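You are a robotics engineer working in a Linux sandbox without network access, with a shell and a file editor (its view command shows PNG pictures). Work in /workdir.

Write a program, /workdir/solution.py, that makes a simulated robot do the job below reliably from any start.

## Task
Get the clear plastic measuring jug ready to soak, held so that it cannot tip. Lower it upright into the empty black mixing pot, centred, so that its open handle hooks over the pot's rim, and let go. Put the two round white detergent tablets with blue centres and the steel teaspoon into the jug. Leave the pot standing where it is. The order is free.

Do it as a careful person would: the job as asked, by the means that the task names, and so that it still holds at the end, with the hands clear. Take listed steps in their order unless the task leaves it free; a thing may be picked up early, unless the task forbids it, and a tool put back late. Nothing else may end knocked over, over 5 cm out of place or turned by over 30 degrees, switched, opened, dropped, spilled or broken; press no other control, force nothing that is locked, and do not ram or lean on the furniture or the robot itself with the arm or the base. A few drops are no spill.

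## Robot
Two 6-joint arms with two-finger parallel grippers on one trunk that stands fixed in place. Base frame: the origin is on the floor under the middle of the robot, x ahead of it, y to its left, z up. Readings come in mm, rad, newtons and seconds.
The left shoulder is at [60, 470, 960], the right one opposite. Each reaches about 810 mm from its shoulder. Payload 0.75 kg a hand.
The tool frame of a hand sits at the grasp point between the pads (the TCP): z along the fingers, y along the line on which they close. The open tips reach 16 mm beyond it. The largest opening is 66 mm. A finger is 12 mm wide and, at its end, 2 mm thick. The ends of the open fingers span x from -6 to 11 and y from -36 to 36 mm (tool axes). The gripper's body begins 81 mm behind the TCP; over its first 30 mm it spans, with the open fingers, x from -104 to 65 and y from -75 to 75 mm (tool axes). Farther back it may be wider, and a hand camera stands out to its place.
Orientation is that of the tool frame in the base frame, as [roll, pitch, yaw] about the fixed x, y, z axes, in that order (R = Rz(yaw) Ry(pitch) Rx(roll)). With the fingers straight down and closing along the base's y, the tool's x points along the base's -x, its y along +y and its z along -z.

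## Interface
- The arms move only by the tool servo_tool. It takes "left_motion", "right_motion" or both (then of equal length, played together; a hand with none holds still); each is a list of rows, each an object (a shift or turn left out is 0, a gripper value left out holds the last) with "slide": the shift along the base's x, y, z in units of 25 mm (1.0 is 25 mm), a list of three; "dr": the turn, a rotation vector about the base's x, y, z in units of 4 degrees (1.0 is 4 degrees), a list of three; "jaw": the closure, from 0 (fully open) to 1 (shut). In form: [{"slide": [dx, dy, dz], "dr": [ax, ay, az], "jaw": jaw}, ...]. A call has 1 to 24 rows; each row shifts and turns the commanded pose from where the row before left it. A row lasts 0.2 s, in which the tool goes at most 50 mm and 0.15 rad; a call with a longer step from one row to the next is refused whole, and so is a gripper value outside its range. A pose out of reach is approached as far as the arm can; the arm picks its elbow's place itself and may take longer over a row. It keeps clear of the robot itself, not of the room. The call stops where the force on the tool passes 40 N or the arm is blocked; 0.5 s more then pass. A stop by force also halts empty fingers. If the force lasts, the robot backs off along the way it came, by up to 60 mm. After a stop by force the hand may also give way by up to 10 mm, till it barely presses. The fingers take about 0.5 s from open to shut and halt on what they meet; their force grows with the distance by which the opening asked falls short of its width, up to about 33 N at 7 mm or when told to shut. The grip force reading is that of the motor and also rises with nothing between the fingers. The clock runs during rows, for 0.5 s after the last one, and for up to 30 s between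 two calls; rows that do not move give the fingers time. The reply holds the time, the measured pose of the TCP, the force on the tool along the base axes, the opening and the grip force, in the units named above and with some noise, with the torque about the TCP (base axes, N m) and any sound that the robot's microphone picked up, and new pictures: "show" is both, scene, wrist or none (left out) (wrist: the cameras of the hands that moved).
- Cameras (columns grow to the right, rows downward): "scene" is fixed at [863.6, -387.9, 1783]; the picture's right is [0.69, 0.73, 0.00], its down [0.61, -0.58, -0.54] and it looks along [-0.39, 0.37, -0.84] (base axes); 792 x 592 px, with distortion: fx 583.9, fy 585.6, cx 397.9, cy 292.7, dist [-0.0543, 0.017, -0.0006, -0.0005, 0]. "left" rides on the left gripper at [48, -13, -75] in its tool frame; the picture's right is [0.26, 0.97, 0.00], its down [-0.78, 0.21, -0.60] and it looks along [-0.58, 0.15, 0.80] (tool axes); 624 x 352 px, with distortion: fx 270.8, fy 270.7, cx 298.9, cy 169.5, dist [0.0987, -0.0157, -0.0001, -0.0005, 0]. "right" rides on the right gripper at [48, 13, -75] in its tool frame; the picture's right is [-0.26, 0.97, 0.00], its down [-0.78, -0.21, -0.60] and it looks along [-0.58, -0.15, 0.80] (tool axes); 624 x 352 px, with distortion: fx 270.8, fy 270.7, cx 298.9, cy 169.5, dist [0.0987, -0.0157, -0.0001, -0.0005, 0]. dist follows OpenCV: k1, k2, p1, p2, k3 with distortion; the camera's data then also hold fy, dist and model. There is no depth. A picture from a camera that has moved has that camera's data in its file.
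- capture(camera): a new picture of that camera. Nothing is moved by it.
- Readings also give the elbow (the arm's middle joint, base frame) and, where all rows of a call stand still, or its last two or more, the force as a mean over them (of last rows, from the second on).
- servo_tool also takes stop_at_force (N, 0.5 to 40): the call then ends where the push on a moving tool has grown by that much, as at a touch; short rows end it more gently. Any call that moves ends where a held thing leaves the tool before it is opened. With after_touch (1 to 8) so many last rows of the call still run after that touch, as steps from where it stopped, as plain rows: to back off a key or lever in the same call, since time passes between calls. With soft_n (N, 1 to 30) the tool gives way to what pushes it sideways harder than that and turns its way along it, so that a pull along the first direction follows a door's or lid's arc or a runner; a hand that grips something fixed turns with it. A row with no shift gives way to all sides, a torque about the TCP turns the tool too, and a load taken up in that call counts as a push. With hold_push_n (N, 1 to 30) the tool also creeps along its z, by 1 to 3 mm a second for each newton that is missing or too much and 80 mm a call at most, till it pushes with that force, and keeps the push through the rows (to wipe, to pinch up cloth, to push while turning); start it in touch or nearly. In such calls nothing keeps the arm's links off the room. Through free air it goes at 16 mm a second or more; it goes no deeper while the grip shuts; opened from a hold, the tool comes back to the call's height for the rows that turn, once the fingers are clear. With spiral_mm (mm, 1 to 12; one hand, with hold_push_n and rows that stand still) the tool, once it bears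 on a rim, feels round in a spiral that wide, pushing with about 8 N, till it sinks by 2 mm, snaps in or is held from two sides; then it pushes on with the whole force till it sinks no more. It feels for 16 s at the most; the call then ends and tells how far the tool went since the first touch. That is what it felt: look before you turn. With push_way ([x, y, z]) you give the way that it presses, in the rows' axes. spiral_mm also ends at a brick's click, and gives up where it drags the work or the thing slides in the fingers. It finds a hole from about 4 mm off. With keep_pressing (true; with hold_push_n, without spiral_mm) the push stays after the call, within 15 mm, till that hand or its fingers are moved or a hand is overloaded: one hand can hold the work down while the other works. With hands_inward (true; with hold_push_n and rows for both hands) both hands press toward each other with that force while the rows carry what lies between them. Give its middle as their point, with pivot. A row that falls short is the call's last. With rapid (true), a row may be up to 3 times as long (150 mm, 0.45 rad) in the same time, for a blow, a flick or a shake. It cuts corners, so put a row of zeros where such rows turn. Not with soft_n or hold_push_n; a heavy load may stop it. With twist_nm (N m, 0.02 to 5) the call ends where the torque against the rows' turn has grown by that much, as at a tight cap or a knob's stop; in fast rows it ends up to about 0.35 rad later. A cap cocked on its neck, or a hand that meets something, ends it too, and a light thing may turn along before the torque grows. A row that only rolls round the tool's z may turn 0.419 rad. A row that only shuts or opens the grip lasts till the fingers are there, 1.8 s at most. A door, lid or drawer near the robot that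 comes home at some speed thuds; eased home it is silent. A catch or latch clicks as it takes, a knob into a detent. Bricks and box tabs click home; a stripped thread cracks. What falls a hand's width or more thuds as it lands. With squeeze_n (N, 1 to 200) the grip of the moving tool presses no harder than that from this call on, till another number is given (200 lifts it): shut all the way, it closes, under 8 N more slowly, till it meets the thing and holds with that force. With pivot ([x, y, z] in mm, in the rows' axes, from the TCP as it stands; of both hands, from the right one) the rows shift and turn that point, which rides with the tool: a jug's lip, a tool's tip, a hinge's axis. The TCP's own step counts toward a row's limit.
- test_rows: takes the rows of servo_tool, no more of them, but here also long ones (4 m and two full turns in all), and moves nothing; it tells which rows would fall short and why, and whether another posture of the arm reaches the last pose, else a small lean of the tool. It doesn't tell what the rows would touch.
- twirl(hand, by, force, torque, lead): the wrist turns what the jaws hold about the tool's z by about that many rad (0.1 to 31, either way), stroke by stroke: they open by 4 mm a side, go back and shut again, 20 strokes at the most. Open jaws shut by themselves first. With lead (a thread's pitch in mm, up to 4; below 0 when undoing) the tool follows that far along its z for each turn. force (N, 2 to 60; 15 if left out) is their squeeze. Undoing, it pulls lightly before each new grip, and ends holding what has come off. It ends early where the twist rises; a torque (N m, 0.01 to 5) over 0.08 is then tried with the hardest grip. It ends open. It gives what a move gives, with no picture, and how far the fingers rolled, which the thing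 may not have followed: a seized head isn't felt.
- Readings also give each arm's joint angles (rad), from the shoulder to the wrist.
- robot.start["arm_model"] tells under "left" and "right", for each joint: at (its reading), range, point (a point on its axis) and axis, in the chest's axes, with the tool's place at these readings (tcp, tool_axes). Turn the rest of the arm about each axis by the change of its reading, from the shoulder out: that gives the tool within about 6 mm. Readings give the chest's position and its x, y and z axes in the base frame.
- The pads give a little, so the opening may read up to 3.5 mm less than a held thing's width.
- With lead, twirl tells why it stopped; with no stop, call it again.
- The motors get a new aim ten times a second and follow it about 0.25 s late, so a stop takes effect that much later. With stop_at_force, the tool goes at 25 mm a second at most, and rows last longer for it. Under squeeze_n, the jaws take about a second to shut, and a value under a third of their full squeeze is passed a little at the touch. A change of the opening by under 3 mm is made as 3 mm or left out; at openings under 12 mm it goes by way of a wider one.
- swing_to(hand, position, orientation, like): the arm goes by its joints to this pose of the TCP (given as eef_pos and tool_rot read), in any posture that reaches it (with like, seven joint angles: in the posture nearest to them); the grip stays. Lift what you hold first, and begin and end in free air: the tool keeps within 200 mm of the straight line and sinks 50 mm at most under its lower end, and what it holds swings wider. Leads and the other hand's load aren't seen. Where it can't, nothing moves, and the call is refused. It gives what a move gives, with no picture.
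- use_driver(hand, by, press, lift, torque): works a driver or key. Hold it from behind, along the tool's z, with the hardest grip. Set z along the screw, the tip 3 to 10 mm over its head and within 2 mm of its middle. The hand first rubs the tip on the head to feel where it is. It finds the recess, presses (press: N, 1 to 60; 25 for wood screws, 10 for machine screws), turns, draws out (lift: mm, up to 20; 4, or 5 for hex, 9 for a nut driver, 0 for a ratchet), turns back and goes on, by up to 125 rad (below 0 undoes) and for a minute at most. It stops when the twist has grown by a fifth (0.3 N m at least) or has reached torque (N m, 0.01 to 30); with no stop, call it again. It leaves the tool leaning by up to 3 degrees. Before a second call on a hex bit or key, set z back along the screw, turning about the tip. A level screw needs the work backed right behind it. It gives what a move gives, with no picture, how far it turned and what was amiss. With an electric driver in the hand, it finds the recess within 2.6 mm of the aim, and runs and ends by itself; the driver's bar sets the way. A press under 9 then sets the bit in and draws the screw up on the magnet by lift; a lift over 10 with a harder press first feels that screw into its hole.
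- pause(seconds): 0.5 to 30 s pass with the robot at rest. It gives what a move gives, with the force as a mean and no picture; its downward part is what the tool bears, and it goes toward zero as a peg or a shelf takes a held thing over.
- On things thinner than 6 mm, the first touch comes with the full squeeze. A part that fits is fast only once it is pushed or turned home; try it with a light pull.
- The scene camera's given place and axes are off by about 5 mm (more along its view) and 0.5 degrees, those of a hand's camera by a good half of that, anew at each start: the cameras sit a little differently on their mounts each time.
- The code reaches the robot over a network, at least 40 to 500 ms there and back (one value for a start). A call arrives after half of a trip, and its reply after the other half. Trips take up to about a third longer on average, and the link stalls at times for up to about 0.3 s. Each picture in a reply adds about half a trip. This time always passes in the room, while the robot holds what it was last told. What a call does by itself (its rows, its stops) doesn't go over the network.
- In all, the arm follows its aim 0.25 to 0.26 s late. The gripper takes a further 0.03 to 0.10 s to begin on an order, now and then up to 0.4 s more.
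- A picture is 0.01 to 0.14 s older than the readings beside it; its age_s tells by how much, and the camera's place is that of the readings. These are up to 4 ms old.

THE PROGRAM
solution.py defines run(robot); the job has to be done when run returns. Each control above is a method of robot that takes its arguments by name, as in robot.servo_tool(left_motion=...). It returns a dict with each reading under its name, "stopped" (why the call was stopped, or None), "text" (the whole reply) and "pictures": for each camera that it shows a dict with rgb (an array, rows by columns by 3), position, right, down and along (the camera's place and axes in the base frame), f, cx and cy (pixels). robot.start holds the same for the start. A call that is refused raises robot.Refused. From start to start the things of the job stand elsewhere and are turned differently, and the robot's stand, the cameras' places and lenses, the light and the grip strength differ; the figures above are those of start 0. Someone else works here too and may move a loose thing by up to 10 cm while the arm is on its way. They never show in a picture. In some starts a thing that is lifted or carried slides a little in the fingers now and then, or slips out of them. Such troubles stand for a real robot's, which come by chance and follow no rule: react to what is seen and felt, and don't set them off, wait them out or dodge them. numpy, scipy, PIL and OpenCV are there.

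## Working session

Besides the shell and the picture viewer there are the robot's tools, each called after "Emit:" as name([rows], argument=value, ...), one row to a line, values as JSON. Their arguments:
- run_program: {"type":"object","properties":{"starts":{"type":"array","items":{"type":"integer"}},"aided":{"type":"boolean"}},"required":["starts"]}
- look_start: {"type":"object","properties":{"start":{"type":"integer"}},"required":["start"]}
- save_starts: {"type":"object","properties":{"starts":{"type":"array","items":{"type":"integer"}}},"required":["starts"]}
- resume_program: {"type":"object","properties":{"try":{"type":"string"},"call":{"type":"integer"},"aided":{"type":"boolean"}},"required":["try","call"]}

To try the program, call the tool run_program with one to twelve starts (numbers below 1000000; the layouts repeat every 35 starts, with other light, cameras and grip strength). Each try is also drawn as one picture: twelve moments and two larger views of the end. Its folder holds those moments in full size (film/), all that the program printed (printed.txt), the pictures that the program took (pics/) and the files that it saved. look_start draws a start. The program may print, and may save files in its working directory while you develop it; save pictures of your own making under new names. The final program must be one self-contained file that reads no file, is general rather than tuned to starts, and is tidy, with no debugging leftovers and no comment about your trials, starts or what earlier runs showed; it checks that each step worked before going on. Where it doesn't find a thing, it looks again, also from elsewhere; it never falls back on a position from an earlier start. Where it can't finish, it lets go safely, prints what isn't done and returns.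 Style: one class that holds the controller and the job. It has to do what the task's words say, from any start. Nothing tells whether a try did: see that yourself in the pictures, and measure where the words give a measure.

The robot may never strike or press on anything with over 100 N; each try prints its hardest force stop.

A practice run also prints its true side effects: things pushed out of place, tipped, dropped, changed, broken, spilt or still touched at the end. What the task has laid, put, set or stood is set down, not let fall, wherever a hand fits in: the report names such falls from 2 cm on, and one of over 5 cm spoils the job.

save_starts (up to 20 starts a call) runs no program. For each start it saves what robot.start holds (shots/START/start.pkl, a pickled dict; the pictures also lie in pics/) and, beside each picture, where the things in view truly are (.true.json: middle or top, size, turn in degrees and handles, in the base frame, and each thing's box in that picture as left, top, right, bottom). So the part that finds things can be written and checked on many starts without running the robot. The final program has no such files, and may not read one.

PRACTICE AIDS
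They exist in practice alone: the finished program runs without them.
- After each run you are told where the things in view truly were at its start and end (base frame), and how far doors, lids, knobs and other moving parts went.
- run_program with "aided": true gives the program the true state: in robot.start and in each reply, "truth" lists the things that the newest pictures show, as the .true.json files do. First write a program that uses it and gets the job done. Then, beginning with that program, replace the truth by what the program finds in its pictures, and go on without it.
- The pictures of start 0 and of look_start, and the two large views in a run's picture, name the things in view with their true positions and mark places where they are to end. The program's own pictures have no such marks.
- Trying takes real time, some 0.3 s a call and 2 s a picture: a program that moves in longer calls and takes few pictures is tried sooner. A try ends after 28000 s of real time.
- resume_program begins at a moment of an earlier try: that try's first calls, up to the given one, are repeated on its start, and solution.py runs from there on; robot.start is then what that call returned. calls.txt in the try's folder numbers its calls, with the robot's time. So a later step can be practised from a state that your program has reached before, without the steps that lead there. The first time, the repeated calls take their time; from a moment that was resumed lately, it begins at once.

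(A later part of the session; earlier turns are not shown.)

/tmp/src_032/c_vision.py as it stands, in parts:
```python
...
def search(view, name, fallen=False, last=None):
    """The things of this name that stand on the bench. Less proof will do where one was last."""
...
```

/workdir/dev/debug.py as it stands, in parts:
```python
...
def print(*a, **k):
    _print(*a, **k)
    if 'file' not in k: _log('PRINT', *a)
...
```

```bash
cd /workdir; cat dev/debug.py; echo ------; cat dev/drop.py; echo ------; cat dev/lg.sh; ls runs/032*; ls runs/032_start215 | head -30
```

```text
# ======== DEV ONLY
import time as _time, os as _os, pickle as _pickle, traceback as _tb
np.set_printoptions(precision=1, suppress=True, linewidth=200)
_S = SimpleNamespace(n=0, job=None, depth=0, calls=0, pics=0, last=None)
_LOG = open('log.txt', 'w')
def _p(T):
    r = Rotation.from_matrix(T[:3, :3]).as_euler('xyz', degrees=True)
    return f'[{T[0,3]:.1f} {T[1,3]:.1f} {T[2,3]:.1f} | {r[0]:.1f} {r[1]:.1f} {r[2]:.1f}]'
def _log(*a):
    t = _S.job.reading['t'] if _S.job and 't' in _S.job.reading else 0
    print(f'{t:6.1f} c{_S.calls:<3d}' + '  ' * _S.depth, *a, flush=True, file=_LOG)
_make_view = make_view
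def make_view(picture):
    v = _make_view(picture); v.rgb = np.asarray(picture['rgb']); v.no = _S.calls; v.drawn = None
    return v
def _draw(v, outline, T, col):
    k = 2
    if v.drawn is None:
        im = (255 * (v.rgb[..., ::-1] / 255.) ** 0.7).astype(np.uint8); im[v.free == 0] //= 2
        v.drawn = cv2.resize(im, None, fx=k, fy=k, interpolation=cv2.INTER_CUBIC)
    P, _, _, w = trace(v, outline, T)
    for a, b in project(v, P[w > 0]):
        if abs(a) < 4000 and abs(b) < 4000:
            cv2.circle(v.drawn, (int((a + .5) * k * 16 - 8), int((b + .5) * k * 16 - 8)), 22, col, -1, cv2.LINE_AA, 4)
    cv2.imwrite(f'd{v.no:03d}.jpg', v.drawn)
_track = track
def track(views, outline, prior, spread, *a, **k):
    T, q = _track(views, outline, prior, spread, *a, **k)
    name = next((n for n, o in OUTLINES.items() if o is outline), f'o{len(outline)}')
    d = difference(T, prior)
    _log(f'track {name} d{views[0].no:03d} q={q:.2f} {_p(T)} moved {d[:3]} {d[3:]/DEG}')
    for v in views:
        _draw(v, outline, prior, (0, 0, 255)); _draw(v, outline, T, (0, 255, 0))
    _S.n += 1
    _pickle.dump(([{k: getattr(v, k) for k in ('eye', 'axes', 'free', 'rgb', 'focal', 'centre', 'radial')} for v in views], name, outline, prior, spread, T, q), open(f't{views[0].no:03d}_{_S.n}_{name}.pkl', 'wb')) if _KEEP else None
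    return T, q
_KEEP = True
class _Spy:
    def __init__(s, robot): s.r = robot; s.start = robot.start; s.Refused = robot.Refused
    def __getattr__(s, n):
        f = getattr(s.r, n)
        def g(*a, **k):
            _S.calls += 1
            r = f(*a, **k)
            if r.get('stopped'): _log('STOPPED', r['stopped'])
            odd = [l for l in r.get('text', '').split('\n') if l.strip() and not l.startswith(('t:', 'left_', 'right_', 'chest', 'truth', 'left joints allow', 'right joints allow', 'stops so far', 'stopped in'))]
            if odd and n != 'capture': _log('TEXT', str(odd)[:300])
            if 'truth' in r: _S.last = r['truth']
            return r
        return g
def _truth():
    if _S.last is None: return
    ts = _S.last['things'] if isinstance(_S.last, dict) else _S.last
    _log('   TRUTH', '; '.join(f"{t['name'].split()[-1]} {np.array(t['centre'])} yaw {t.get('yaw')} {({k: v for k, v in t.items() if 'tilt' in k or 'tip' in k})}" for t in ts if 'centre' in t and any(n in t['name'] for n in OUTLINES)))
    _S.last = None
def _wrap(name, after=None):
    f = getattr(SoakJob, name)
    def g(self, *a, **k):
        _S.job = self
        _log('>', name, *[getattr(x, 'side', None) or getattr(x, 'name', None) or (_p(x) if getattr(x, 'shape', 0) == (4, 4) else x if isinstance(x, (int, float, str, dict)) else '') for x in a])
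        _S.depth += 1; t0 = _time.process_time()
        try:
            r = f(self, *a, **k)
            if after: after(self, r, *a)
            return r
        finally:
            _S.depth -= 1
    setattr(SoakJob, name, g)
def _arrived(self, r, arm, goal, *a):
    d = difference(self.tool(arm), goal)
    _log(f'at {d[:3]} {d[3:]/DEG} lag {np.r_[arm.trail[:3],arm.trail[3:]/DEG]} F {np.array(self.reading[arm.side+"_force"])} w {self.opening(arm)}')
_AFTER = dict(glide=_arrived, travel=_arrived, feel_down=_arrived,
    set_fingers=lambda s, r, arm, *a: _log('width', s.opening(arm), 'grip', s.reading[arm.side + '_grasp_force']),
    survey=lambda s, r, *a: [_log(t.name, _p(t.pose)) for t in s.things] + [_log('seat', s.seat is not None and _p(s.seat))],
    look=lambda s, r, *a: _truth(),
    jug_from_pot=lambda s, r, *a: _log('=> jug in pot', _p(r)))
for _n in ('glide travel feel_down set_fingers survey look go_and_look size_up close_in grip let_go rise put_back make_safe plan_carry '
           'draw_in post_watcher jug_from_pot lower_jug seat_jug plan_loading pick_up put_in_jug look_into_jug look_at_load').split():
    if hasattr(SoakJob, _n): _wrap(_n, _AFTER.get(_n))
_print = print
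def print(*a, **k):
    _print(*a, **k)
    if 'file' not in k: _log('PRINT', *a)
def run(robot):
    SoakJob(_Spy(robot)).run()
    _log('end; cpu', _time.process_time())
------

# ======== DEV ONLY: lets things fall on purpose, to practise the recovery
_rng = np.random.default_rng()
_drops = {'tablet': 3, 'spoon': 2}
_travel0, _send0 = SoakJob.travel, SoakJob.send
def _travel(self, arm, goal):
    _S.armed = bool(arm.held and _drops.get(arm.held.name, 0) > 0 and place(goal)[2] > 1000)
    try: return _travel0(self, arm, goal)
    finally: _S.armed = False
def _send(self, arm, rows, **k):
    if getattr(_S, 'armed', False) and len(rows) > 4:
        _S.armed = False; _drops[arm.held.name] -= 1
        n = int(_rng.integers(2, max(int(0.8 * len(rows)), 3)))
        rows = [dict(r) for r in rows[:n + 1]]; rows[n]['jaw'] = 1 - (self.opening(arm) + 14) / 66
        rows[n].setdefault('slide', [0, 0, 0])
        _send0(self, arm, rows + [{}, {}], **k)
        _log('DROPPED', arm.held.name, _p(self.tool(arm)))
        arm.drag = np.zeros(6); arm.aim = self.aim_for(arm, self.joints(arm))
        return 'dropped on purpose'
    return _send0(self, arm, rows, **k)
SoakJob.travel, SoakJob.send = _travel, _send
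------
#!/bin/sh
# lg.sh run from to [width] [truth pattern]: compact log; truth lines keep only things matching the pattern
awk -v a=$2 -v b=$3 '{c=substr($2,2)+0} c>=a && c<=b' /workdir/runs/$1/log.txt | grep -v "TEXT ..stop\|> look$\|> look left\|> look right\|> look \|> plan_\|> set_fingers" | python3 -c "
import sys,re
pat=sys.argv[1]; last=None
for l in sys.stdin:
    l=re.sub(r' +',' ',l.rstrip()); l=re.sub(r'lag \[[^]]*\]','',l)
    if 'TRUTH' in l:
        h,t=l.split('TRUTH '); t='; '.join(x for x in t.split('; ') if re.search(pat,x)); t=re.sub(r\"\{'tilt': (\d+)\}\",r't\1',t)
        if t==last: continue
        last=t; l=h+'TRUTH '+t
    print(l[:int(sys.argv[2])])
" "${5:-jug|pot}" ${4:-170}
runs/032_start142:
calls.txt
d000.jpg
d006.jpg
d008.jpg
d010.jpg
d019.jpg
d020.jpg
d023.jpg
d024.jpg
d026.jpg
d027.jpg
d029.jpg
d030.jpg
d032.jpg
d033.jpg
d036.jpg
d037.jpg
d039.jpg
d040.jpg
d048.jpg
d049.jpg
d054.jpg
d055.jpg
d059.jpg
d062.jpg
d065.jpg
d067.jpg
d069.jpg
d074.jpg
d076.jpg
d083.jpg
d086.jpg
d088.jpg
d090.jpg
d095.jpg
d097.jpg
d104.jpg
d107.jpg
d109.jpg
d112.jpg
d126.jpg
d129.jpg
d130.jpg
d139.jpg
d141.jpg
film
film.png
log.txt
pics
printed.txt
solution.py
t000_1_o52.pkl
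t000_2_o52.pkl
t006_3_jug.pkl
t008_4_jug.pkl
t010_5_jug.pkl
t019_6_pot.pkl
t019_8_o138.pkl
t019_9_o138.pkl
t020_7_pot.pkl
t023_10_pot.pkl
t023_12_o138.pkl
t023_13_o138.pkl
t024_11_pot.pkl
t026_14_pot.pkl
t026_16_o138.pkl
t026_17_o138.pkl
t027_15_pot.pkl
t029_18_pot.pkl
t029_20_o106.pkl
t029_21_o106.pkl
t030_19_pot.pkl
t032_22_pot.pkl
t032_24_o106.pkl
t032_25_o106.pkl
t033_23_pot.pkl
t036_26_pot.pkl
t036_28_o106.pkl
t036_29_o106.pkl
t037_27_pot.pkl
t039_30_pot.pkl
t039_32_o106.pkl
t039_33_o106.pkl
t040_31_pot.pkl
t048_34_pot.pkl
t048_36_o106.pkl
t048_37_o106.pkl
t049_35_pot.pkl
t054_38_pot.pkl
t054_40_o106.pkl
t054_41_o106.pkl
t055_39_pot.pkl
t059_42_o106.pkl
t062_43_o146.pkl
t065_44_tablet.pkl
t067_45_tablet.pkl
t069_46_tablet.pkl
t074_47_tablet.pkl
t076_48_tablet.pkl
t076_49_o146.pkl
t083_50_o146.pkl
t086_51_tablet.pkl
t088_52_tablet.pkl
t090_53_tablet.pkl
t095_54_tablet.pkl
t097_55_tablet.pkl
t097_56_o146.pkl
t104_57_o146.pkl
t107_58_spoon.pkl
t109_59_spoon.pkl
t112_60_spoon.pkl
t126_61_spoon.pkl
t129_62_spoon.pkl
t129_63_o146.pkl
t130_64_pot.pkl
t139_65_o146.pkl
t141_66_o106.pkl

runs/032_start143:
calls.txt
d000.jpg
d005.jpg
d007.jpg
d015.jpg
d017.jpg
d019.jpg
d031.jpg
d035.jpg
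d039.jpg
d043.jpg
d047.jpg
d051.jpg
d055.jpg
d059.jpg
d064.jpg
d068.jpg
d072.jpg
d076.jpg
d080.jpg
d084.jpg
d088.jpg
d092.jpg
film
film.png
log.txt
pics
printed.txt
solution.py
t000_1_o52.pkl
t000_2_o52.pkl
t005_3_jug.pkl
t007_4_jug.pkl
t007_5_jug.pkl
t015_6_jug.pkl
t017_7_jug.pkl
t019_8_jug.pkl
t031_10_pot.pkl
t031_9_pot.pkl
t035_11_pot.pkl
t039_12_pot.pkl
t043_13_pot.pkl
t047_14_pot.pkl
t047_15_pot.pkl
t051_16_pot.pkl
t051_17_pot.pkl
t055_18_pot.pkl
t055_19_pot.pkl
t059_20_pot.pkl
t059_21_pot.pkl
t064_22_pot.pkl
t064_23_pot.pkl
t068_24_pot.pkl
t072_25_pot.pkl
t076_26_pot.pkl
t080_27_pot.pkl
t080_28_pot.pkl
t084_29_pot.pkl
t084_30_pot.pkl
t088_31_pot.pkl
t088_32_pot.pkl
t092_33_pot.pkl
t092_34_pot.pkl

runs/032_start144:
calls.txt
d000.jpg
d005.jpg
d007.jpg
d009.jpg
d019.jpg
d020.jpg
d023.jpg
d024.jpg
d026.jpg
d027.jpg
d029.jpg
d030.jpg
d033.jpg
d034.jpg
d037.jpg
d038.jpg
d047.jpg
d048.jpg
d051.jpg
d052.jpg
d056.jpg
d059.jpg
d062.jpg
d064.jpg
d066.jpg
d071.jpg
d073.jpg
d080.jpg
d083.jpg
d085.jpg
d087.jpg
d092.jpg
d094.jpg
d104.jpg
d107.jpg
d109.jpg
d111.jpg
d131.jpg
d133.jpg
d134.jpg
d144.jpg
d146.jpg
film
film.png
log.txt
pics
printed.txt
solution.py
t000_1_o52.pkl
t000_2_o52.pkl
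t005_3_jug.pkl
t007_4_jug.pkl
t009_5_jug.pkl
t019_6_pot.pkl
t019_8_o138.pkl
t019_9_o138.pkl
t020_7_pot.pkl
t023_10_pot.pkl
t023_12_o138.pkl
t023_13_o138.pkl
t024_11_pot.pkl
t026_14_pot.pkl
t026_16_o138.pkl
t026_17_o138.pkl
t027_15_pot.pkl
t029_18_pot.pkl
t029_20_o106.pkl
t029_21_o106.pkl
t030_19_pot.pkl
t033_22_pot.pkl
t033_24_o106.pkl
t033_25_o106.pkl
t034_23_pot.pkl
t037_26_pot.pkl
t037_28_o106.pkl
t037_29_o106.pkl
t038_27_pot.pkl
t047_30_pot.pkl
t047_32_o106.pkl
t047_33_o106.pkl
t048_31_pot.pkl
t051_34_pot.pkl
t051_36_o106.pkl
t051_37_o106.pkl
t052_35_pot.pkl
t056_38_o106.pkl
t059_39_o146.pkl
t062_40_tablet.pkl
t064_41_tablet.pkl
t066_42_tablet.pkl
t071_43_tablet.pkl
t073_44_tablet.pkl
t073_45_o146.pkl
t080_46_o146.pkl
t083_47_tablet.pkl
t085_48_tablet.pkl
t087_49_tablet.pkl
t092_50_tablet.pkl
t094_51_tablet.pkl
t094_52_o146.pkl
t104_53_o146.pkl
t107_54_spoon.pkl
t109_55_spoon.pkl
t111_56_spoon.pkl
t131_57_spoon.pkl
t133_58_spoon.pkl
t133_59_o146.pkl
t134_60_pot.pkl
t144_61_o146.pkl
t146_62_o106.pkl

runs/032_start147:
calls.txt
d000.jpg
d005.jpg
d007.jpg
d009.jpg
d017.jpg
d018.jpg
d023.jpg
d024.jpg
d026.jpg
d027.jpg
d031.jpg
d032.jpg
d035.jpg
d036.jpg
d039.jpg
d040.jpg
d048.jpg
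d049.jpg
d052.jpg
d053.jpg
d057.jpg
d060.jpg
d064.jpg
d066.jpg
d068.jpg
d076.jpg
d079.jpg
d082.jpg
d084.jpg
d086.jpg
d093.jpg
d095.jpg
d104.jpg
d107.jpg
d109.jpg
d111.jpg
d116.jpg
d118.jpg
d127.jpg
d131.jpg
d133.jpg
d136.jpg
d149.jpg
d152.jpg
d153.jpg
d162.jpg
d165.jpg
film
film.png
log.txt
pics
printed.txt
solution.py
t000_1_o52.pkl
t000_2_o52.pkl
t005_3_jug.pkl
t007_4_jug.pkl
t009_5_jug.pkl
t017_6_pot.pkl
t017_8_o138.pkl
t017_9_o138.pkl
t018_7_pot.pkl
t023_10_pot.pkl
t023_12_o138.pkl
t023_13_o138.pkl
t024_11_pot.pkl
t026_14_pot.pkl
t026_16_o138.pkl
t026_17_o138.pkl
t027_15_pot.pkl
t031_18_pot.pkl
t031_20_o106.pkl
t031_21_o106.pkl
t032_19_pot.pkl
t035_22_pot.pkl
t035_24_o106.pkl
t035_25_o106.pkl
t036_23_pot.pkl
t039_26_pot.pkl
t039_28_o106.pkl
t039_29_o106.pkl
t040_27_pot.pkl
t048_30_pot.pkl
t048_32_o106.pkl
t048_33_o106.pkl
t049_31_pot.pkl
t052_34_pot.pkl
t052_36_o106.pkl
t052_37_o106.pkl
t053_35_pot.pkl
t057_38_o106.pkl
t060_39_o146.pkl
t064_40_tablet.pkl
t066_41_tablet.pkl
t068_42_tablet.pkl
t076_43_o106.pkl
t079_44_o146.pkl
t082_45_o70.pkl
t084_46_o70.pkl
t086_47_o70.pkl
t093_48_o70.pkl
t095_49_o70.pkl
t095_50_o146.pkl
t104_51_o146.pkl
t107_52_tablet.pkl
t109_53_tablet.pkl
t111_54_tablet.pkl
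t116_55_tablet.pkl
t118_56_tablet.pkl
t118_57_o146.pkl
t127_58_o146.pkl
t131_59_spoon.pkl
t133_60_spoon.pkl
t136_61_spoon.pkl
t149_62_spoon.pkl
t152_63_spoon.pkl
t152_64_o146.pkl
t153_65_pot.pkl
t162_66_o146.pkl
t165_67_o106.pkl

runs/032_start148:
calls.txt
d000.jpg
d006.jpg
d008.jpg
d010.jpg
d018.jpg
d019.jpg
d022.jpg
d023.jpg
d025.jpg
d026.jpg
d029.jpg
d030.jpg
d032.jpg
d033.jpg
d036.jpg
d037.jpg
d049.jpg
d050.jpg
d053.jpg
d054.jpg
d058.jpg
d061.jpg
d064.jpg
d066.jpg
d068.jpg
d073.jpg
d075.jpg
d082.jpg
d085.jpg
d087.jpg
d091.jpg
d096.jpg
d098.jpg
d107.jpg
d110.jpg
d112.jpg
d117.jpg
d137.jpg
d139.jpg
d148.jpg
d150.jpg
film
film.png
log.txt
pics
printed.txt
solution.py
t000_1_o52.pkl
t000_2_o52.pkl
t006_3_jug.pkl
t008_4_jug.pkl
t010_5_jug.pkl
t018_6_pot.pkl
t018_8_o138.pkl
t018_9_o138.pkl
t019_7_pot.pkl
t022_10_pot.pkl
t022_12_o138.pkl
t022_13_o138.pkl
t023_11_pot.pkl
t025_14_pot.pkl
t025_16_o138.pkl
t025_17_o138.pkl
t026_15_pot.pkl
t029_18_pot.pkl
t029_20_o106.pkl
t029_21_o106.pkl
t030_19_pot.pkl
t032_22_pot.pkl
t032_24_o106.pkl
t032_25_o106.pkl
t033_23_pot.pkl
t036_26_pot.pkl
t036_28_o106.pkl
t036_29_o106.pkl
t037_27_pot.pkl
t049_30_pot.pkl
t049_32_o106.pkl
t049_33_o106.pkl
t050_31_pot.pkl
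t053_34_pot.pkl
t053_36_o106.pkl
t053_37_o106.pkl
t054_35_pot.pkl
t058_38_o106.pkl
t061_39_o146.pkl
t064_40_tablet.pkl
t066_41_tablet.pkl
t068_42_tablet.pkl
t073_43_tablet.pkl
t075_44_tablet.pkl
t075_45_o146.pkl
t082_46_o146.pkl
t085_47_tablet.pkl
t087_48_tablet.pkl
t091_49_tablet.pkl
t096_50_tablet.pkl
t098_51_tablet.pkl
t098_52_o146.pkl
t107_53_o146.pkl
t110_54_spoon.pkl
t112_55_spoon.pkl
t117_56_spoon.pkl
t137_57_spoon.pkl
t139_58_spoon.pkl
t139_59_o146.pkl
t148_60_o146.pkl
t150_61_o106.pkl

runs/032_start149:
calls.txt
d000.jpg
d005.jpg
d007.jpg
d009.jpg
d017.jpg
d018.jpg
d020.jpg
d021.jpg
d025.jpg
d026.jpg
d032.jpg
d033.jpg
d040.jpg
d041.jpg
d047.jpg
d048.jpg
d051.jpg
d052.jpg
d056.jpg
d059.jpg
d062.jpg
d064.jpg
d067.jpg
d072.jpg
d075.jpg
d083.jpg
d086.jpg
d088.jpg
d090.jpg
d095.jpg
d097.jpg
d104.jpg
d107.jpg
d110.jpg
d113.jpg
d117.jpg
d119.jpg
d121.jpg
d133.jpg
d136.jpg
d137.jpg
d145.jpg
d148.jpg
film
film.png
log.txt
pics
printed.txt
solution.py
t000_1_o52.pkl
t000_2_o52.pkl
t005_3_jug.pkl
t007_4_jug.pkl
t009_5_jug.pkl
t017_6_pot.pkl
t017_8_o138.pkl
t017_9_o138.pkl
t018_7_pot.pkl
t020_10_pot.pkl
t020_12_o138.pkl
t020_13_o138.pkl
t021_11_pot.pkl
t025_14_pot.pkl
t025_16_o106.pkl
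t025_17_o106.pkl
t026_15_pot.pkl
t032_18_pot.pkl
t032_20_o106.pkl
t032_21_o106.pkl
t033_19_pot.pkl
t040_22_pot.pkl
t040_24_o106.pkl
t040_25_o106.pkl
t041_23_pot.pkl
t047_26_pot.pkl
t047_28_o106.pkl
t047_29_o106.pkl
t048_27_pot.pkl
t051_30_pot.pkl
t051_32_o106.pkl
t051_33_o106.pkl
t052_31_pot.pkl
t056_34_o106.pkl
t059_35_o146.pkl
t062_36_tablet.pkl
t064_37_tablet.pkl
t067_38_tablet.pkl
t072_39_tablet.pkl
t075_40_tablet.pkl
t075_41_o146.pkl
t083_42_o146.pkl
t086_43_tablet.pkl
t088_44_tablet.pkl
t090_45_tablet.pkl
t095_46_tablet.pkl
t097_47_tablet.pkl
t097_48_o146.pkl
t104_49_o146.pkl
t107_50_spoon.pkl
t107_51_spoon.pkl
t110_52_o106.pkl
t113_53_o146.pkl
t117_54_spoon.pkl
t119_55_spoon.pkl
t121_56_spoon.pkl
t133_57_spoon.pkl
t136_58_spoon.pkl
t136_59_o146.pkl
t137_60_pot.pkl
t145_61_o146.pkl
t148_62_o106.pkl

runs/032_start180:
calls.txt
d000.jpg
d006.jpg
d008.jpg
d011.jpg
d019.jpg
d020.jpg
d022.jpg
d023.jpg
d025.jpg
d026.jpg
d031.jpg
d032.jpg
d035.jpg
d036.jpg
d038.jpg
d039.jpg
d046.jpg
d047.jpg
d050.jpg
d051.jpg
d055.jpg
d058.jpg
d061.jpg
d063.jpg
d066.jpg
d071.jpg
d073.jpg
d080.jpg
d083.jpg
d085.jpg
d087.jpg
d092.jpg
d094.jpg
d101.jpg
d104.jpg
d106.jpg
d108.jpg
d124.jpg
d126.jpg
d127.jpg
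d136.jpg
d138.jpg
film
film.png
log.txt
pics
printed.txt
solution.py
t000_1_o52.pkl
t000_2_o52.pkl
t006_3_jug.pkl
t008_4_jug.pkl
t011_5_jug.pkl
t019_6_pot.pkl
t019_8_o138.pkl
t019_9_o138.pkl
t020_7_pot.pkl
t022_10_pot.pkl
t022_12_o138.pkl
t022_13_o138.pkl
t023_11_pot.pkl
t025_14_pot.pkl
t025_16_o138.pkl
t025_17_o138.pkl
t026_15_pot.pkl
t031_18_pot.pkl
t031_20_o106.pkl
t031_21_o106.pkl
t032_19_pot.pkl
t035_22_pot.pkl
t035_24_o106.pkl
t035_25_o106.pkl
t036_23_pot.pkl
t038_26_pot.pkl
t038_28_o106.pkl
t038_29_o106.pkl
t039_27_pot.pkl
t046_30_pot.pkl
t046_32_o106.pkl
t046_33_o106.pkl
t047_31_pot.pkl
t050_34_pot.pkl
t050_36_o106.pkl
t050_37_o106.pkl
t051_35_pot.pkl
t055_38_o106.pkl
t058_39_o146.pkl
t061_40_tablet.pkl
t063_41_tablet.pkl
t066_42_tablet.pkl
t071_43_tablet.pkl
t073_44_tablet.pkl
t073_45_o146.pkl
t080_46_o146.pkl
t083_47_tablet.pkl
t085_48_tablet.pkl
t087_49_tablet.pkl
t092_50_tablet.pkl
t094_51_tablet.pkl
t094_52_o146.pkl
t101_53_o146.pkl
t104_54_spoon.pkl
t106_55_spoon.pkl
t108_56_spoon.pkl
t124_57_spoon.pkl
t126_58_spoon.pkl
t126_59_o146.pkl
t127_60_pot.pkl
t136_61_o146.pkl
t138_62_o106.pkl

runs/032_start186:
calls.txt
d000.jpg
d006.jpg
d008.jpg
d010.jpg
d019.jpg
d020.jpg
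d023.jpg
d024.jpg
d027.jpg
d028.jpg
d030.jpg
d031.jpg
d037.jpg
d038.jpg
d040.jpg
d041.jpg
d053.jpg
d054.jpg
d057.jpg
d058.jpg
d062.jpg
d065.jpg
d068.jpg
d070.jpg
d072.jpg
d077.jpg
d079.jpg
d086.jpg
d089.jpg
d091.jpg
d093.jpg
d098.jpg
d100.jpg
d107.jpg
d110.jpg
d112.jpg
d114.jpg
d130.jpg
d133.jpg
d134.jpg
d142.jpg
d144.jpg
film
film.png
log.txt
pics
printed.txt
solution.py
t000_1_o52.pkl
t000_2_o52.pkl
t006_3_jug.pkl
t008_4_jug.pkl
t010_5_jug.pkl
t019_6_pot.pkl
t019_8_o138.pkl
t019_9_o138.pkl
t020_7_pot.pkl
t023_10_pot.pkl
t023_12_o138.pkl
t023_13_o138.pkl
t024_11_pot.pkl
t027_14_pot.pkl
t027_16_o138.pkl
t027_17_o138.pkl
t028_15_pot.pkl
t030_18_pot.pkl
t030_20_o106.pkl
t030_21_o106.pkl
t031_19_pot.pkl
t037_22_pot.pkl
t037_24_o106.pkl
t037_25_o106.pkl
t038_23_pot.pkl
t040_26_pot.pkl
t040_28_o106.pkl
t040_29_o106.pkl
t041_27_pot.pkl
t053_30_pot.pkl
t053_32_o106.pkl
t053_33_o106.pkl
t054_31_pot.pkl
t057_34_pot.pkl
t057_36_o106.pkl
t057_37_o106.pkl
t058_35_pot.pkl
t062_38_o106.pkl
t065_39_o146.pkl
t068_40_tablet.pkl
t070_41_tablet.pkl
t072_42_tablet.pkl
t077_43_tablet.pkl
t079_44_tablet.pkl
t079_45_o146.pkl
t086_46_o146.pkl
t089_47_tablet.pkl
t091_48_tablet.pkl
t093_49_tablet.pkl
t098_50_tablet.pkl
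t100_51_tablet.pkl
t100_52_o146.pkl
t107_53_o146.pkl
t110_54_spoon.pkl
t112_55_spoon.pkl
t114_56_spoon.pkl
t130_57_spoon.pkl
t133_58_spoon.pkl
t133_59_o146.pkl
t134_60_pot.pkl
t142_61_o146.pkl
t144_62_o106.pkl

runs/032_start187:
calls.txt
d000.jpg
d006.jpg
d008.jpg
d010.jpg
d018.jpg
d019.jpg
d021.jpg
d022.jpg
d025.jpg
d026.jpg
d028.jpg
d029.jpg
d032.jpg
d033.jpg
d035.jpg
d036.jpg
d038.jpg
d039.jpg
d050.jpg
d051.jpg
d054.jpg
d055.jpg
d058.jpg
d061.jpg
d065.jpg
d067.jpg
d069.jpg
d076.jpg
d079.jpg
d080.jpg
d087.jpg
d090.jpg
d092.jpg
d094.jpg
d099.jpg
d101.jpg
d102.jpg
d109.jpg
d113.jpg
d117.jpg
d119.jpg
d121.jpg
d144.jpg
d147.jpg
d148.jpg
d158.jpg
d160.jpg
film
film.png
log.txt
pics
printed.txt
solution.py
t000_1_o52.pkl
t000_2_o52.pkl
t006_3_jug.pkl
t008_4_jug.pkl
t010_5_jug.pkl
t018_6_pot.pkl
t018_8_o138.pkl
t018_9_o138.pkl
t019_7_pot.pkl
t021_10_pot.pkl
t021_12_o138.pkl
t021_13_o138.pkl
t022_11_pot.pkl
t025_14_pot.pkl
t025_16_o138.pkl
t025_17_o138.pkl
t026_15_pot.pkl
t028_18_pot.pkl
t028_20_o106.pkl
t028_21_o106.pkl
t029_19_pot.pkl
t032_22_pot.pkl
t032_24_o106.pkl
t032_25_o106.pkl
t033_23_pot.pkl
t035_26_pot.pkl
t035_28_o106.pkl
t035_29_o106.pkl
t036_27_pot.pkl
t038_30_pot.pkl
t038_32_o106.pkl
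t038_33_o106.pkl
t039_31_pot.pkl
t050_34_pot.pkl
t050_36_o106.pkl
t050_37_o106.pkl
t051_35_pot.pkl
t054_38_pot.pkl
t054_40_o106.pkl
t054_41_o106.pkl
t055_39_pot.pkl
t058_42_o106.pkl
t061_43_o146.pkl
t065_44_tablet.pkl
t067_45_tablet.pkl
t069_46_tablet.pkl
t076_47_tablet.pkl
t079_48_tablet.pkl
t079_49_o146.pkl
t080_50_pot.pkl
t087_51_o146.pkl
t090_52_tablet.pkl
t092_53_tablet.pkl
t094_54_tablet.pkl
t099_55_tablet.pkl
t101_56_tablet.pkl
t101_57_o146.pkl
t102_58_pot.pkl
t109_59_o146.pkl
t113_60_o146.pkl
t117_61_spoon.pkl
t119_62_spoon.pkl
t121_63_spoon.pkl
t144_64_spoon.pkl
t147_65_spoon.pkl
t147_66_o146.pkl
t148_67_pot.pkl
t158_68_o146.pkl
t160_69_o106.pkl

runs/032_start197:
calls.txt
d000.jpg
d007.jpg
d010.jpg
d017.jpg
d019.jpg
d022.jpg
d031.jpg
d032.jpg
d035.jpg
d036.jpg
d038.jpg
d039.jpg
d043.jpg
d044.jpg
d046.jpg
d047.jpg
d049.jpg
d050.jpg
d063.jpg
d064.jpg
d069.jpg
d070.jpg
d074.jpg
d077.jpg
d081.jpg
d083.jpg
d085.jpg
d093.jpg
d096.jpg
d099.jpg
d102.jpg
d106.jpg
d109.jpg
d113.jpg
d115.jpg
d118.jpg
d123.jpg
d125.jpg
d135.jpg
d138.jpg
d141.jpg
d144.jpg
d161.jpg
d163.jpg
d171.jpg
d174.jpg
d176.jpg
d178.jpg
d183.jpg
d186.jpg
d193.jpg
d195.jpg
film
film.png
log.txt
pics
printed.txt
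solution.py
t000_1_o52.pkl
t000_2_o52.pkl
t007_3_jug.pkl
t010_4_jug.pkl
t010_5_jug.pkl
t017_6_jug.pkl
t019_7_jug.pkl
t022_8_jug.pkl
t031_11_o138.pkl
t031_12_o138.pkl
t031_9_pot.pkl
t032_10_pot.pkl
t035_13_pot.pkl
t035_15_o138.pkl
t035_16_o138.pkl
t036_14_pot.pkl
t038_17_pot.pkl
t038_19_o138.pkl
t038_20_o138.pkl
t039_18_pot.pkl
t043_21_pot.pkl
t043_23_o106.pkl
t043_24_o106.pkl
t044_22_pot.pkl
t046_25_pot.pkl
t046_27_o106.pkl
t046_28_o106.pkl
t047_26_pot.pkl
t049_29_pot.pkl
t049_31_o106.pkl
t049_32_o106.pkl
t050_30_pot.pkl
t063_33_pot.pkl
t063_35_o106.pkl
t063_36_o106.pkl
t064_34_pot.pkl
t069_37_pot.pkl
t069_39_o106.pkl
t069_40_o106.pkl
t070_38_pot.pkl
t074_41_o106.pkl
t077_42_o146.pkl
t081_43_tablet.pkl
t083_44_tablet.pkl
t085_45_tablet.pkl
t093_46_o106.pkl
t096_47_o146.pkl
t099_48_tablet.pkl
t102_49_tablet.pkl
t102_50_tablet.pkl
t106_51_o106.pkl
t109_52_o146.pkl
t113_53_tablet.pkl
t115_54_tablet.pkl
t118_55_tablet.pkl
t123_56_tablet.pkl
t125_57_tablet.pkl
t125_58_o146.pkl
t135_59_o146.pkl
t138_60_spoon.pkl
t141_61_spoon.pkl
t144_62_spoon.pkl
t161_63_spoon.pkl
t163_64_spoon.pkl
t163_65_o146.pkl
t171_66_o146.pkl
t174_67_tablet.pkl
t176_68_tablet.pkl
t178_69_tablet.pkl
t183_70_tablet.pkl
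t186_71_tablet.pkl
t186_72_o146.pkl
t193_73_o146.pkl
t195_74_o106.pkl

runs/032_start207:
calls.txt
d000.jpg
d006.jpg
d008.jpg
d010.jpg
d018.jpg
d019.jpg
d022.jpg
d023.jpg
d025.jpg
d026.jpg
d029.jpg
d030.jpg
d033.jpg
d034.jpg
d036.jpg
d037.jpg
d044.jpg
d045.jpg
d048.jpg
d049.jpg
d053.jpg
d056.jpg
d059.jpg
d061.jpg
d063.jpg
d072.jpg
d074.jpg
d081.jpg
d084.jpg
d086.jpg
d088.jpg
d093.jpg
d095.jpg
d102.jpg
d105.jpg
d107.jpg
d109.jpg
d126.jpg
d129.jpg
d130.jpg
d137.jpg
d139.jpg
d142.jpg
d145.jpg
d148.jpg
film
film.png
log.txt
pics
printed.txt
solution.py
t000_1_o52.pkl
t000_2_o52.pkl
t006_3_jug.pkl
t008_4_jug.pkl
t010_5_jug.pkl
t018_6_pot.pkl
t018_8_o138.pkl
t018_9_o138.pkl
t019_7_pot.pkl
t022_10_pot.pkl
t022_12_o138.pkl
t022_13_o138.pkl
t023_11_pot.pkl
t025_14_pot.pkl
t025_16_o138.pkl
t025_17_o138.pkl
t026_15_pot.pkl
t029_18_pot.pkl
t029_20_o106.pkl
t029_21_o106.pkl
t030_19_pot.pkl
t033_22_pot.pkl
t033_24_o106.pkl
t033_25_o106.pkl
t034_23_pot.pkl
t036_26_pot.pkl
t036_28_o106.pkl
t036_29_o106.pkl
t037_27_pot.pkl
t044_30_pot.pkl
t044_32_o106.pkl
t044_33_o106.pkl
t045_31_pot.pkl
t048_34_pot.pkl
t048_36_o106.pkl
t048_37_o106.pkl
t049_35_pot.pkl
t053_38_o106.pkl
t056_39_o146.pkl
t059_40_tablet.pkl
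t061_41_tablet.pkl
t063_42_tablet.pkl
t072_43_tablet.pkl
t074_44_tablet.pkl
t074_45_o146.pkl
t081_46_o146.pkl
t084_47_tablet.pkl
t086_48_tablet.pkl
t088_49_tablet.pkl
t093_50_tablet.pkl
t095_51_tablet.pkl
t095_52_o146.pkl
t102_53_o146.pkl
t105_54_spoon.pkl
t107_55_spoon.pkl
t109_56_spoon.pkl
t126_57_spoon.pkl
t129_58_spoon.pkl
t129_59_o146.pkl
t130_60_pot.pkl
t137_61_o146.pkl
t139_62_o106.pkl
t142_63_o146.pkl
t145_64_spoon.pkl
t145_65_spoon.pkl
t148_66_o106.pkl

runs/032_start215:
calls.txt
d000.jpg
d006.jpg
d008.jpg
d011.jpg
d018.jpg
d019.jpg
d023.jpg
d024.jpg
d027.jpg
d028.jpg
d030.jpg
d031.jpg
d034.jpg
d035.jpg
d038.jpg
d039.jpg
d046.jpg
d047.jpg
d050.jpg
d051.jpg
d055.jpg
d058.jpg
d061.jpg
d063.jpg
d065.jpg
d068.jpg
d071.jpg
d074.jpg
d076.jpg
d078.jpg
d093.jpg
d096.jpg
d099.jpg
d101.jpg
d105.jpg
d112.jpg
d114.jpg
d121.jpg
d124.jpg
d126.jpg
d129.jpg
d145.jpg
d150.jpg
d153.jpg
d156.jpg
d158.jpg
d161.jpg
d179.jpg
d184.jpg
d187.jpg
d190.jpg
d192.jpg
d194.jpg
d217.jpg
d220.jpg
d223.jpg
d225.jpg
d227.jpg
d233.jpg
d235.jpg
d243.jpg
d246.jpg
d248.jpg
d250.jpg
d273.jpg
d276.jpg
d279.jpg
d281.jpg
d283.jpg
d319.jpg
d322.jpg
d325.jpg
d327.jpg
d332.jpg
d352.jpg
d355.jpg
d357.jpg
d360.jpg
d380.jpg
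d383.jpg
d386.jpg
d388.jpg
d393.jpg
d415.jpg
d418.jpg
d420.jpg
d422.jpg
d438.jpg
d441.jpg
d443.jpg
d445.jpg
d457.jpg
d460.jpg
d462.jpg
d465.jpg
d482.jpg
d485.jpg
d487.jpg
d489.jpg
d502.jpg
d505.jpg
d507.jpg
d509.jpg
d523.jpg
d526.jpg
d528.jpg
d530.jpg
d544.jpg
film
film.png
log.txt
pics
printed.txt
solution.py
t000_1_o52.pkl
t000_2_o52.pkl
t006_3_jug.pkl
t008_4_jug.pkl
t011_5_jug.pkl
t018_6_pot.pkl
t018_8_o138.pkl
t018_9_o138.pkl
t019_7_pot.pkl
t023_10_pot.pkl
t023_12_o138.pkl
t023_13_o138.pkl
t024_11_pot.pkl
t027_14_pot.pkl
t027_16_o138.pkl
t027_17_o138.pkl
t028_15_pot.pkl
t030_18_pot.pkl
t030_20_o106.pkl
t030_21_o106.pkl
t031_19_pot.pkl
t034_22_pot.pkl
t034_24_o106.pkl
t034_25_o106.pkl
t035_23_pot.pkl
t038_26_pot.pkl
t038_28_o106.pkl
t038_29_o106.pkl
t039_27_pot.pkl
t046_30_pot.pkl
t046_32_o106.pkl
t046_33_o106.pkl
t047_31_pot.pkl
t050_34_pot.pkl
t050_36_o106.pkl
t050_37_o106.pkl
t051_35_pot.pkl
t055_38_o106.pkl
t058_39_o146.pkl
t061_40_tablet.pkl
t063_41_tablet.pkl
t065_42_tablet.pkl
t065_43_tablet.pkl
t068_44_o106.pkl
t071_45_o146.pkl
t074_46_tablet.pkl
t076_47_tablet.pkl
t078_48_tablet.pkl
t093_49_o106.pkl
t096_50_o146.pkl
t099_51_tablet.pkl
t101_52_tablet.pkl
t105_53_tablet.pkl
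t112_54_tablet.pkl
t114_55_tablet.pkl
t114_56_o146.pkl
t121_57_o146.pkl
t124_58_spoon.pkl
t126_59_spoon.pkl
t129_60_spoon.pkl
t145_61_spoon.pkl
t150_62_o106.pkl
t153_63_o146.pkl
t156_64_spoon.pkl
t158_65_spoon.pkl
t161_66_spoon.pkl
t179_67_spoon.pkl
t184_68_o106.pkl
t187_69_o146.pkl
t190_70_o67.pkl
t192_71_o67.pkl
t194_72_o67.pkl
t217_73_o106.pkl
t220_74_o146.pkl
t223_75_tablet.pkl
t225_76_tablet.pkl
t227_77_tablet.pkl
t233_78_tablet.pkl
t235_79_tablet.pkl
t235_80_o146.pkl
t243_81_o146.pkl
t246_82_spoon.pkl
t248_83_spoon.pkl
t250_84_spoon.pkl
t273_85_o106.pkl
t276_86_o146.pkl
t279_87_o67.pkl
t281_88_o67.pkl
t283_89_o67.pkl
t319_90_o106.pkl
t322_91_o146.pkl
t325_92_spoon.pkl
t327_93_spoon.pkl
t332_94_spoon.pkl
t352_95_o106.pkl
t355_96_o67.pkl
t357_97_o67.pkl
t360_98_o67.pkl
t380_99_o106.pkl
t383_100_o146.pkl
t386_101_o67.pkl
t388_102_o67.pkl
t393_103_o67.pkl
t415_104_o106.pkl
t418_105_o67.pkl
t420_106_o67.pkl
t422_107_o67.pkl
t438_108_o106.pkl
t441_109_o67.pkl
t443_110_o67.pkl
t445_111_o67.pkl
t457_112_o106.pkl
t460_113_o67.pkl
t462_114_o67.pkl
t465_115_o67.pkl
t482_116_o106.pkl
t485_117_o67.pkl
t487_118_o67.pkl
t489_119_o67.pkl
t502_120_o106.pkl
t505_121_o67.pkl
t507_122_o67.pkl
t509_123_o67.pkl
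t523_124_o106.pkl
t526_125_o67.pkl
t528_126_o67.pkl
t530_127_o67.pkl
t544_128_o106.pkl
calls.txt
d000.jpg
d006.jpg
d008.jpg
d011.jpg
d018.jpg
d019.jpg
d023.jpg
d024.jpg
d027.jpg
d028.jpg
d030.jpg
d031.jpg
d034.jpg
d035.jpg
d038.jpg
d039.jpg
d046.jpg
d047.jpg
d050.jpg
d051.jpg
d055.jpg
d058.jpg
d061.jpg
d063.jpg
d065.jpg
d068.jpg
d071.jpg
d074.jpg
d076.jpg
```

```bash
cd /workdir; grep -n "lag \[" runs/032_start215/log.txt | sed -E 's/ +/ /g' | awk '{print}' | python3 -c "
import sys,re
for l in sys.stdin:
    m=re.search(r'c(\d+).*at \[([^]]*)\].*lag \[([^]]*)\] F \[([^]]*)\]',l)
    c=int(m.group(1))
    if 55<c<215: print(c,'miss',m.group(2),'| trail',m.group(3),'| F',m.group(4))
" | cut -c1-130 | head -70
```

```text
57 miss  1.4 -1.5 -0.4 | trail  1.8 3. -2.8 0.2 0.4 0.3 | F -15.5 -10.3 -10. 
60 miss -0.6 0.5 -1.3 | trail  2.2 2.7 -1.9 0.3 0.5 0.2 | F 15.7 6. 3.1
62 miss -0.7 -1.5 0.3 | trail  2.7 3.8 -2.1 0.2 0.4 0.1 | F -19. -10.6 -2.9
64 miss 1.6 1.4 0.6 | trail  1.6 2.8 -2.5 0.2 0.3 -0.1 | F 2.9 0.8 6. 
67 miss -0.8 0.3 9.7 | trail  2.9 3. -5.1 -0.3 0.3 0.1 | F 11.9 0.8 8.4
70 miss  3.6 -0.9 -4.4 | trail  0.4 3.7 -2. 0.3 0.5 0.4 | F -16.1 -10.3 -9.9
73 miss -1.2 0.1 3.7 | trail  1.3 3.6 -4.6 -0.4 0.4 0.2 | F 5.2 1.1 5.6
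75 miss -2.6 1.5 -5.6 | trail  3.1 2.6 -0.7 -0.4 -0.1 -0.1 | F -1.3 -1.9 4.9
77 miss -1.2 -1. -0.9 | trail  3.9 3.3 -0.1 -0.4 -0.4 -0.  | F -8.4 -5.3 1.6
80 miss  0.6 0.8 -0.1 | trail  3.5 2.7 -0. -0.5 -0.3 -0.2 | F -18.9 -7.3 0.9
85 miss -1.1 -0.4 -2.6 | trail  5.5 3.4 8.1 -0.1 -1. -0.1 | F -5.7 -1.8 -5.9
89 miss 2.9 1.3 9.7 | trail  5.5 3.4 8.1 -0.1 -1. -0.1 | F -3.1 -1.8 6.4
92 miss -1.8 2.5 10.3 | trail  5.7 1.6 8.6 -0.4 -0.8 -0.2 | F 10.9 1.6 8.4
95 miss  5. -2. 0.9 | trail  2.3 3. 7.9 -0.3 -0.4 0.2 | F -17. -10.1 -11.3
98 miss -1.3 -0.1 -7.9 | trail  3.2 3.1 13.4 -0.3 -0.8 -0.2 | F 4.8 1.1 5.6
100 miss -0.7 -0.6 -1.6 | trail  3.6 3.5 14.5 0. -1.3 -0.2 | F -10.2 -6.6 0.1
104 miss -0.1 0.4 -1.3 | trail  4.8 1.4 14.4 0.4 -1.3 -0.4 | F 5.8 4. 3.7
109 miss -0.4 -0.9 -1.  | trail  4.7 3.9 14.6 0.4 -1.5 -0.1 | F -18. -9.7 0.6
113 miss 5.5 1.6 6.5 | trail  1.8 2.4 15.5 1. -1.8 0.1 | F 19.4 16.6 9.3
115 miss 0.4 1.6 1.1 | trail  1.5 1.3 14.7 0.9 -1.7 0.1 | F 17.8 17.3 9. 
116 miss -2. 0.7 -1.  | trail  2.9 0.8 15.4 0.8 -1.7 -0.2 | F 15.7 16.3 5.3
120 miss 0.9 1.3 4.5 | trail  2.4 1.2 9.2 0. -0.5 -0.1 | F 10.2 7.8 2.6
123 miss -3.4 0.3 -3.5 | trail  4.8 1. 11.6 -0.2 -0.4 -0.1 | F 2.5 0.1 5.6
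125 miss -0. -2.1 -2.6 | trail  4.8 2.5 13.5 -0.2 -0.6 -0.1 | F  1.7 -2. 5. 
128 miss  0.7 -0.1 2.1 | trail  4.1 3.1 10.3 -0.1 -0.1 -0.1 | F -23.4 -6.6 2.8
131 miss -0.8 0.4 0.6 | trail  4.6 2.8 9.8 -0.1 -0.3 -0.1 | F -25.8 -7.5 4.1
136 miss  2.2 -0.7 7.5 | trail  4.4 3.3 9.2 -0.2 -0.3 -0.  | F -8. -2. 8.5
142 miss  2.7 -0. 3.7 | trail  4.4 3.3 9.2 -0.2 -0.3 -0.  | F -5.9 -3.1 7.1
149 miss -0.4 1.5 12.1 | trail  3.4 1.7 16.6 -0.3 -0.7 0.4 | F 12.3 2.3 7.5
152 miss -0.2 -0. 1.  | trail  3.5 1.7 15.9 -0. -0.5 0.5 | F -16. -10.7 -9.7
155 miss -0.4 0.8 -2.8 | trail  3.8 1.1 17.8 -0.2 -0.6 0.3 | F 1.8 0.6 5.2
157 miss -0.4 -1.5 -3.4 | trail  4.1 2.2 20.2 -0.4 -0.7 0.4 | F -15.2 -11.6 -1.5
160 miss -0.6 0.4 -1.5 | trail  5.9 0.8 22.7 -0.3 -0.8 0.3 | F -26.9 -16.2 -2.8
163 miss -0.9 -1.2 0.6 | trail  6.5 1.7 22.3 -0.3 -0.7 0.2 | F -17.7 -8.6 1.4
170 miss 1.4 1.2 3.9 | trail  5.9 1.3 21.2 -0.4 -0.7 0.2 | F 15.5 11.7 13.5
176 miss 1.8 0.7 2.7 | trail  5.9 1.3 21.2 -0.4 -0.7 0.2 | F 16.1 11.4 12.9
183 miss -1.5 1.1 14.5 | trail  5.8 2.6 27.4 0.6 -1.1 0.4 | F 11.1 1.9 8. 
186 miss  1.7 -3.4 -0.1 | trail  4.6 5. 27.5 0.5 -1.1 -0.1 | F -15. -11.2 -9.8
189 miss -0. -0.7 -4.5 | trail  4.6 5.5 30.6 0.7 -1.3 -0.3 | F  0.3 -0.8 5.8
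191 miss -2.3 1.1 -2.5 | trail  6.2 4.7 32.4 0.7 -1.7 -0.5 | F -5.8 -2.7 2.7
193 miss  0.5 -0.3 0.8 | trail  5.8 4.9 31.8 0.7 -1.7 -0.5 | F -20.4 -10.6 1.9
199 miss  1.4 -0.4 3.3 | trail  5.8 4.9 31.8 0.7 -1.7 -0.5 | F 19.8 5.9 11.1
205 miss  2. 1.2 11.7 | trail  5. 7.3 27.9 0.7 -1.4 -0.1 | F -23.1 -13.3 4. 
212 miss -0.5 3.5 8.1 | trail  5.3 5.1 27.3 0.4 -1.2 -0.3 | F -19.7 -8.7 5.2
```

```bash
cd /workdir; cat runs/0[23]*_start*/log.txt 2>/dev/null | grep -h "TEXT" | sed -E 's/^ *[0-9.]+ c[0-9]+ +//; s/[0-9]+(\.[0-9]+)?/N/g' | cut -c1-260 | sort | uniq -c | sort -rn | head -12; sh dev/lg.sh 032_start215 187 216 150 spoon
```

```text
    220 TEXT ['right hand out of reach, approached as far as the arm can: row N (row N: joint N at its end (N is at the shoulder); short by N mm and N rad)']
    210 TEXT ['heard: thud']
    141 TEXT ['right hand out of reach, approached as far as the arm can: row N (row N: the arm is stretched; short by N mm and N rad)']
     70 TEXT ['left hand out of reach, approached as far as the arm can: row N (row N: the arm is stretched; short by N mm and N rad)']
     26 TEXT ['heard: thud, thud']
     15 TEXT ['right hand out of reach, approached as far as the arm can: row N (row N: joint N, N at its end (N is at the shoulder); short by N mm and N rad)']
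      7 TEXT ["right hand out of reach, approached as far as the arm can: row N (row N: the arm would meet the robot's body; short by N mm and N rad)"]
      6 TEXT ["left hand out of reach, approached as far as the arm can: row N (row N: the arm can't take that pose from this posture; short by N mm and N rad)"]
      3 TEXT ['left hand out of reach, approached as far as the arm can: row N (row N: joint N at its end (N is at the shoulder); short by N mm and N rad)']
      1 TEXT ['right hand out of reach, approached as far as the arm can: row N (row N: joint N at its end (N is at the shoulder); short by N mm and N rad)', 'heard: thud']
      1 TEXT ['left hand out of reach, approached as far as the arm can: row N (row N: joint N, N at its end (N is at the shoulder); short by N mm and N rad)']
      1 TEXT ['heard: thud, thud, thud, thud']
 312.9 c187 track o146 d187 q=0.76 [413.8 -120.2 857.3 | 0.4 0.5 0.0] moved [-6.2 5.2 -1.6] [0.4 0.5 0. ]
 312.9 c187 > pick_up right spoon [-16.3 -3.0 16.4 | 148.4 -17.2 -169.7]
 312.9 c187 > size_up right spoon [-16.3 -3.0 16.4 | 148.4 -17.2 -169.7]
 312.9 c187 > go_and_look right 220 [582.1 -121.4 874.0 | 148.4 -17.2 143.8]
 314.6 c188 width 65.7 grip 0.0
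 314.6 c188 > travel right [560.3 -182.1 978.4 | 144.0 -18.7 157.8]
 317.3 c189 at [-0. -0.7 -4.5] [-0.2 0.3 0.2]  F [ 0.3 -0.8 5.8] w 65.7
 317.3 c190 track o67 d190 q=0.73 [596.3 -126.5 857.5 | -0.2 1.6 -46.4] moved [ 0.8 4.6 -0.1] [1. 1.3 0.1]
 317.3 c190 > close_in right spoon [-16.3 -3.0 16.4 | 148.4 -17.2 -169.7] 60 26
 317.3 c190 > travel right [578.1 -152.3 922.7 | 148.4 -18.8 144.0]
 319.7 c191 at [-2.3 1.1 -2.5] [-0.1 0.6 0.4]  F [-5.8 -2.7 2.7] w 65.7
 319.7 c192 track o67 d192 q=0.74 [601.6 -125.6 851.8 | -0.2 1.5 -46.4] moved [ 5.3 0.9 -5.6] [-0. -0.1 -0.1]
 319.7 c192 > glide right [586.3 -131.4 889.7 | 148.4 -18.7 143.9] 12 2.5
 322.1 c193 at [ 0.5 -0.3 0.8] [-0. 0. -0.1]  F [-20.4 -10.6 1.9] w 65.7
 322.1 c194 track o67 d194 q=0.73 [602.3 -126.8 852.1 | -0.2 1.4 -46.6] moved [ 0.7 -1.2 0.2] [-0.1 -0.1 -0.1]
 323.9 c195 width 25.6 grip 0.0
 323.9 c195 > glide right [588.3 -123.2 877.0 | 148.4 -18.6 143.8] 5 2
 328.2 c199 at [ 1.4 -0.4 3.3] [ 1.5 0.2 -0.9]  F [19.8 5.9 11.1] w 25.1
 328.2 c199 > feel_down right [589.2 -117.3 868.9 | 148.4 -18.6 143.8] 5 -10 6
 333.1 c205 at [ 2. 1.2 11.7] [ 0.6 -0.7 0.2]  F [-23.1 -13.3 4. ] w 25.6
 334.4 c206 width 12.8 grip 0.0
 334.4 c206 > feel_down right [589.2 -117.3 868.9 | 148.4 -18.6 143.8] 5 -10 6
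 339.3 c212 at [-0.5 3.5 8.1] [ 0.6 -0.1 0. ]  F [-19.7 -8.7 5.2] w 12.2
 339.3 c212 > grip right spoon [-16.3 -3.0 16.4 | 148.4 -17.2 -169.7]
 340.3 c213 width 0.0 grip 25.5
 340.3 c213 PRINT Trouble: the spoon is not in the fingers
 340.3 c213 > make_safe
 340.3 c213 > let_go right
 342.0 c214 width 14.5 grip 0.1
 342.0 c214 > rise right 70
 344.2 c215 > travel right [299.9 -469.9 1159.8 | 180.0 0.0 180.0]
 348.2 c216 at [-4. 1.3 12. ] [-0.1 -1. -0.7]  F [11.7 1.7 7.8] w 15.0
 348.2 c216 > survey {}
```

```bash
cd /workdir; cat runs/0[23]*_start*/log.txt 2>/dev/null | grep -h "STOPPED" | sed -E 's/^ *[0-9.]+ c[0-9]+ +//; s/[0-9]+(\.[0-9]+)?/N/g' | cut -c1-300 | sort | uniq -c | sort -rn | head; sed -n '84,88p;146,149p' runs/032_start215/calls.txt | cut -c1-400; grep -h "commanded" -r runs/*/calls.txt runs/*/printed.txt 2>/dev/null | head -3 | cut -c1-400
```

```text
     25 STOPPED stopped in row N (right hand): the held thing left the tool; the commanded pose is now the measured one
     14 STOPPED stopped in row N (left hand): the held thing left the tool; the commanded pose is now the measured one
      8 STOPPED stopped in row N (left hand): the force on the tool passed its limit at N N (the readings are from after the stop); the commanded pose is now the measured one
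      4 STOPPED stopped in row N (right hand): the force on the tool passed its limit at N N (the readings are from after the stop); the commanded pose is now the measured one
84 149.6 s servo_tool
85 150.4 s servo_tool
86 151.3 s servo_tool
87 152.1 s servo_tool
88 152.9 s servo_tool
146 248.8 s servo_tool
147 250.5 s servo_tool
148 252.7 s servo_tool
149 256.5 s servo_tool
STOP stopped in row 5 (right hand): the force on the tool passed its limit at 42 N (the readings are from after the stop); the commanded pose is now the measured one
STOP stopped in row 3 (right hand): the force on the tool passed its limit at 40 N (the readings are from after the stop); the commanded pose is now the measured one
STOP stopped in row 20 (right hand): the force on the tool passed its limit at 43 N (the readings are from after the stop); the commanded pose is now the measured one
```

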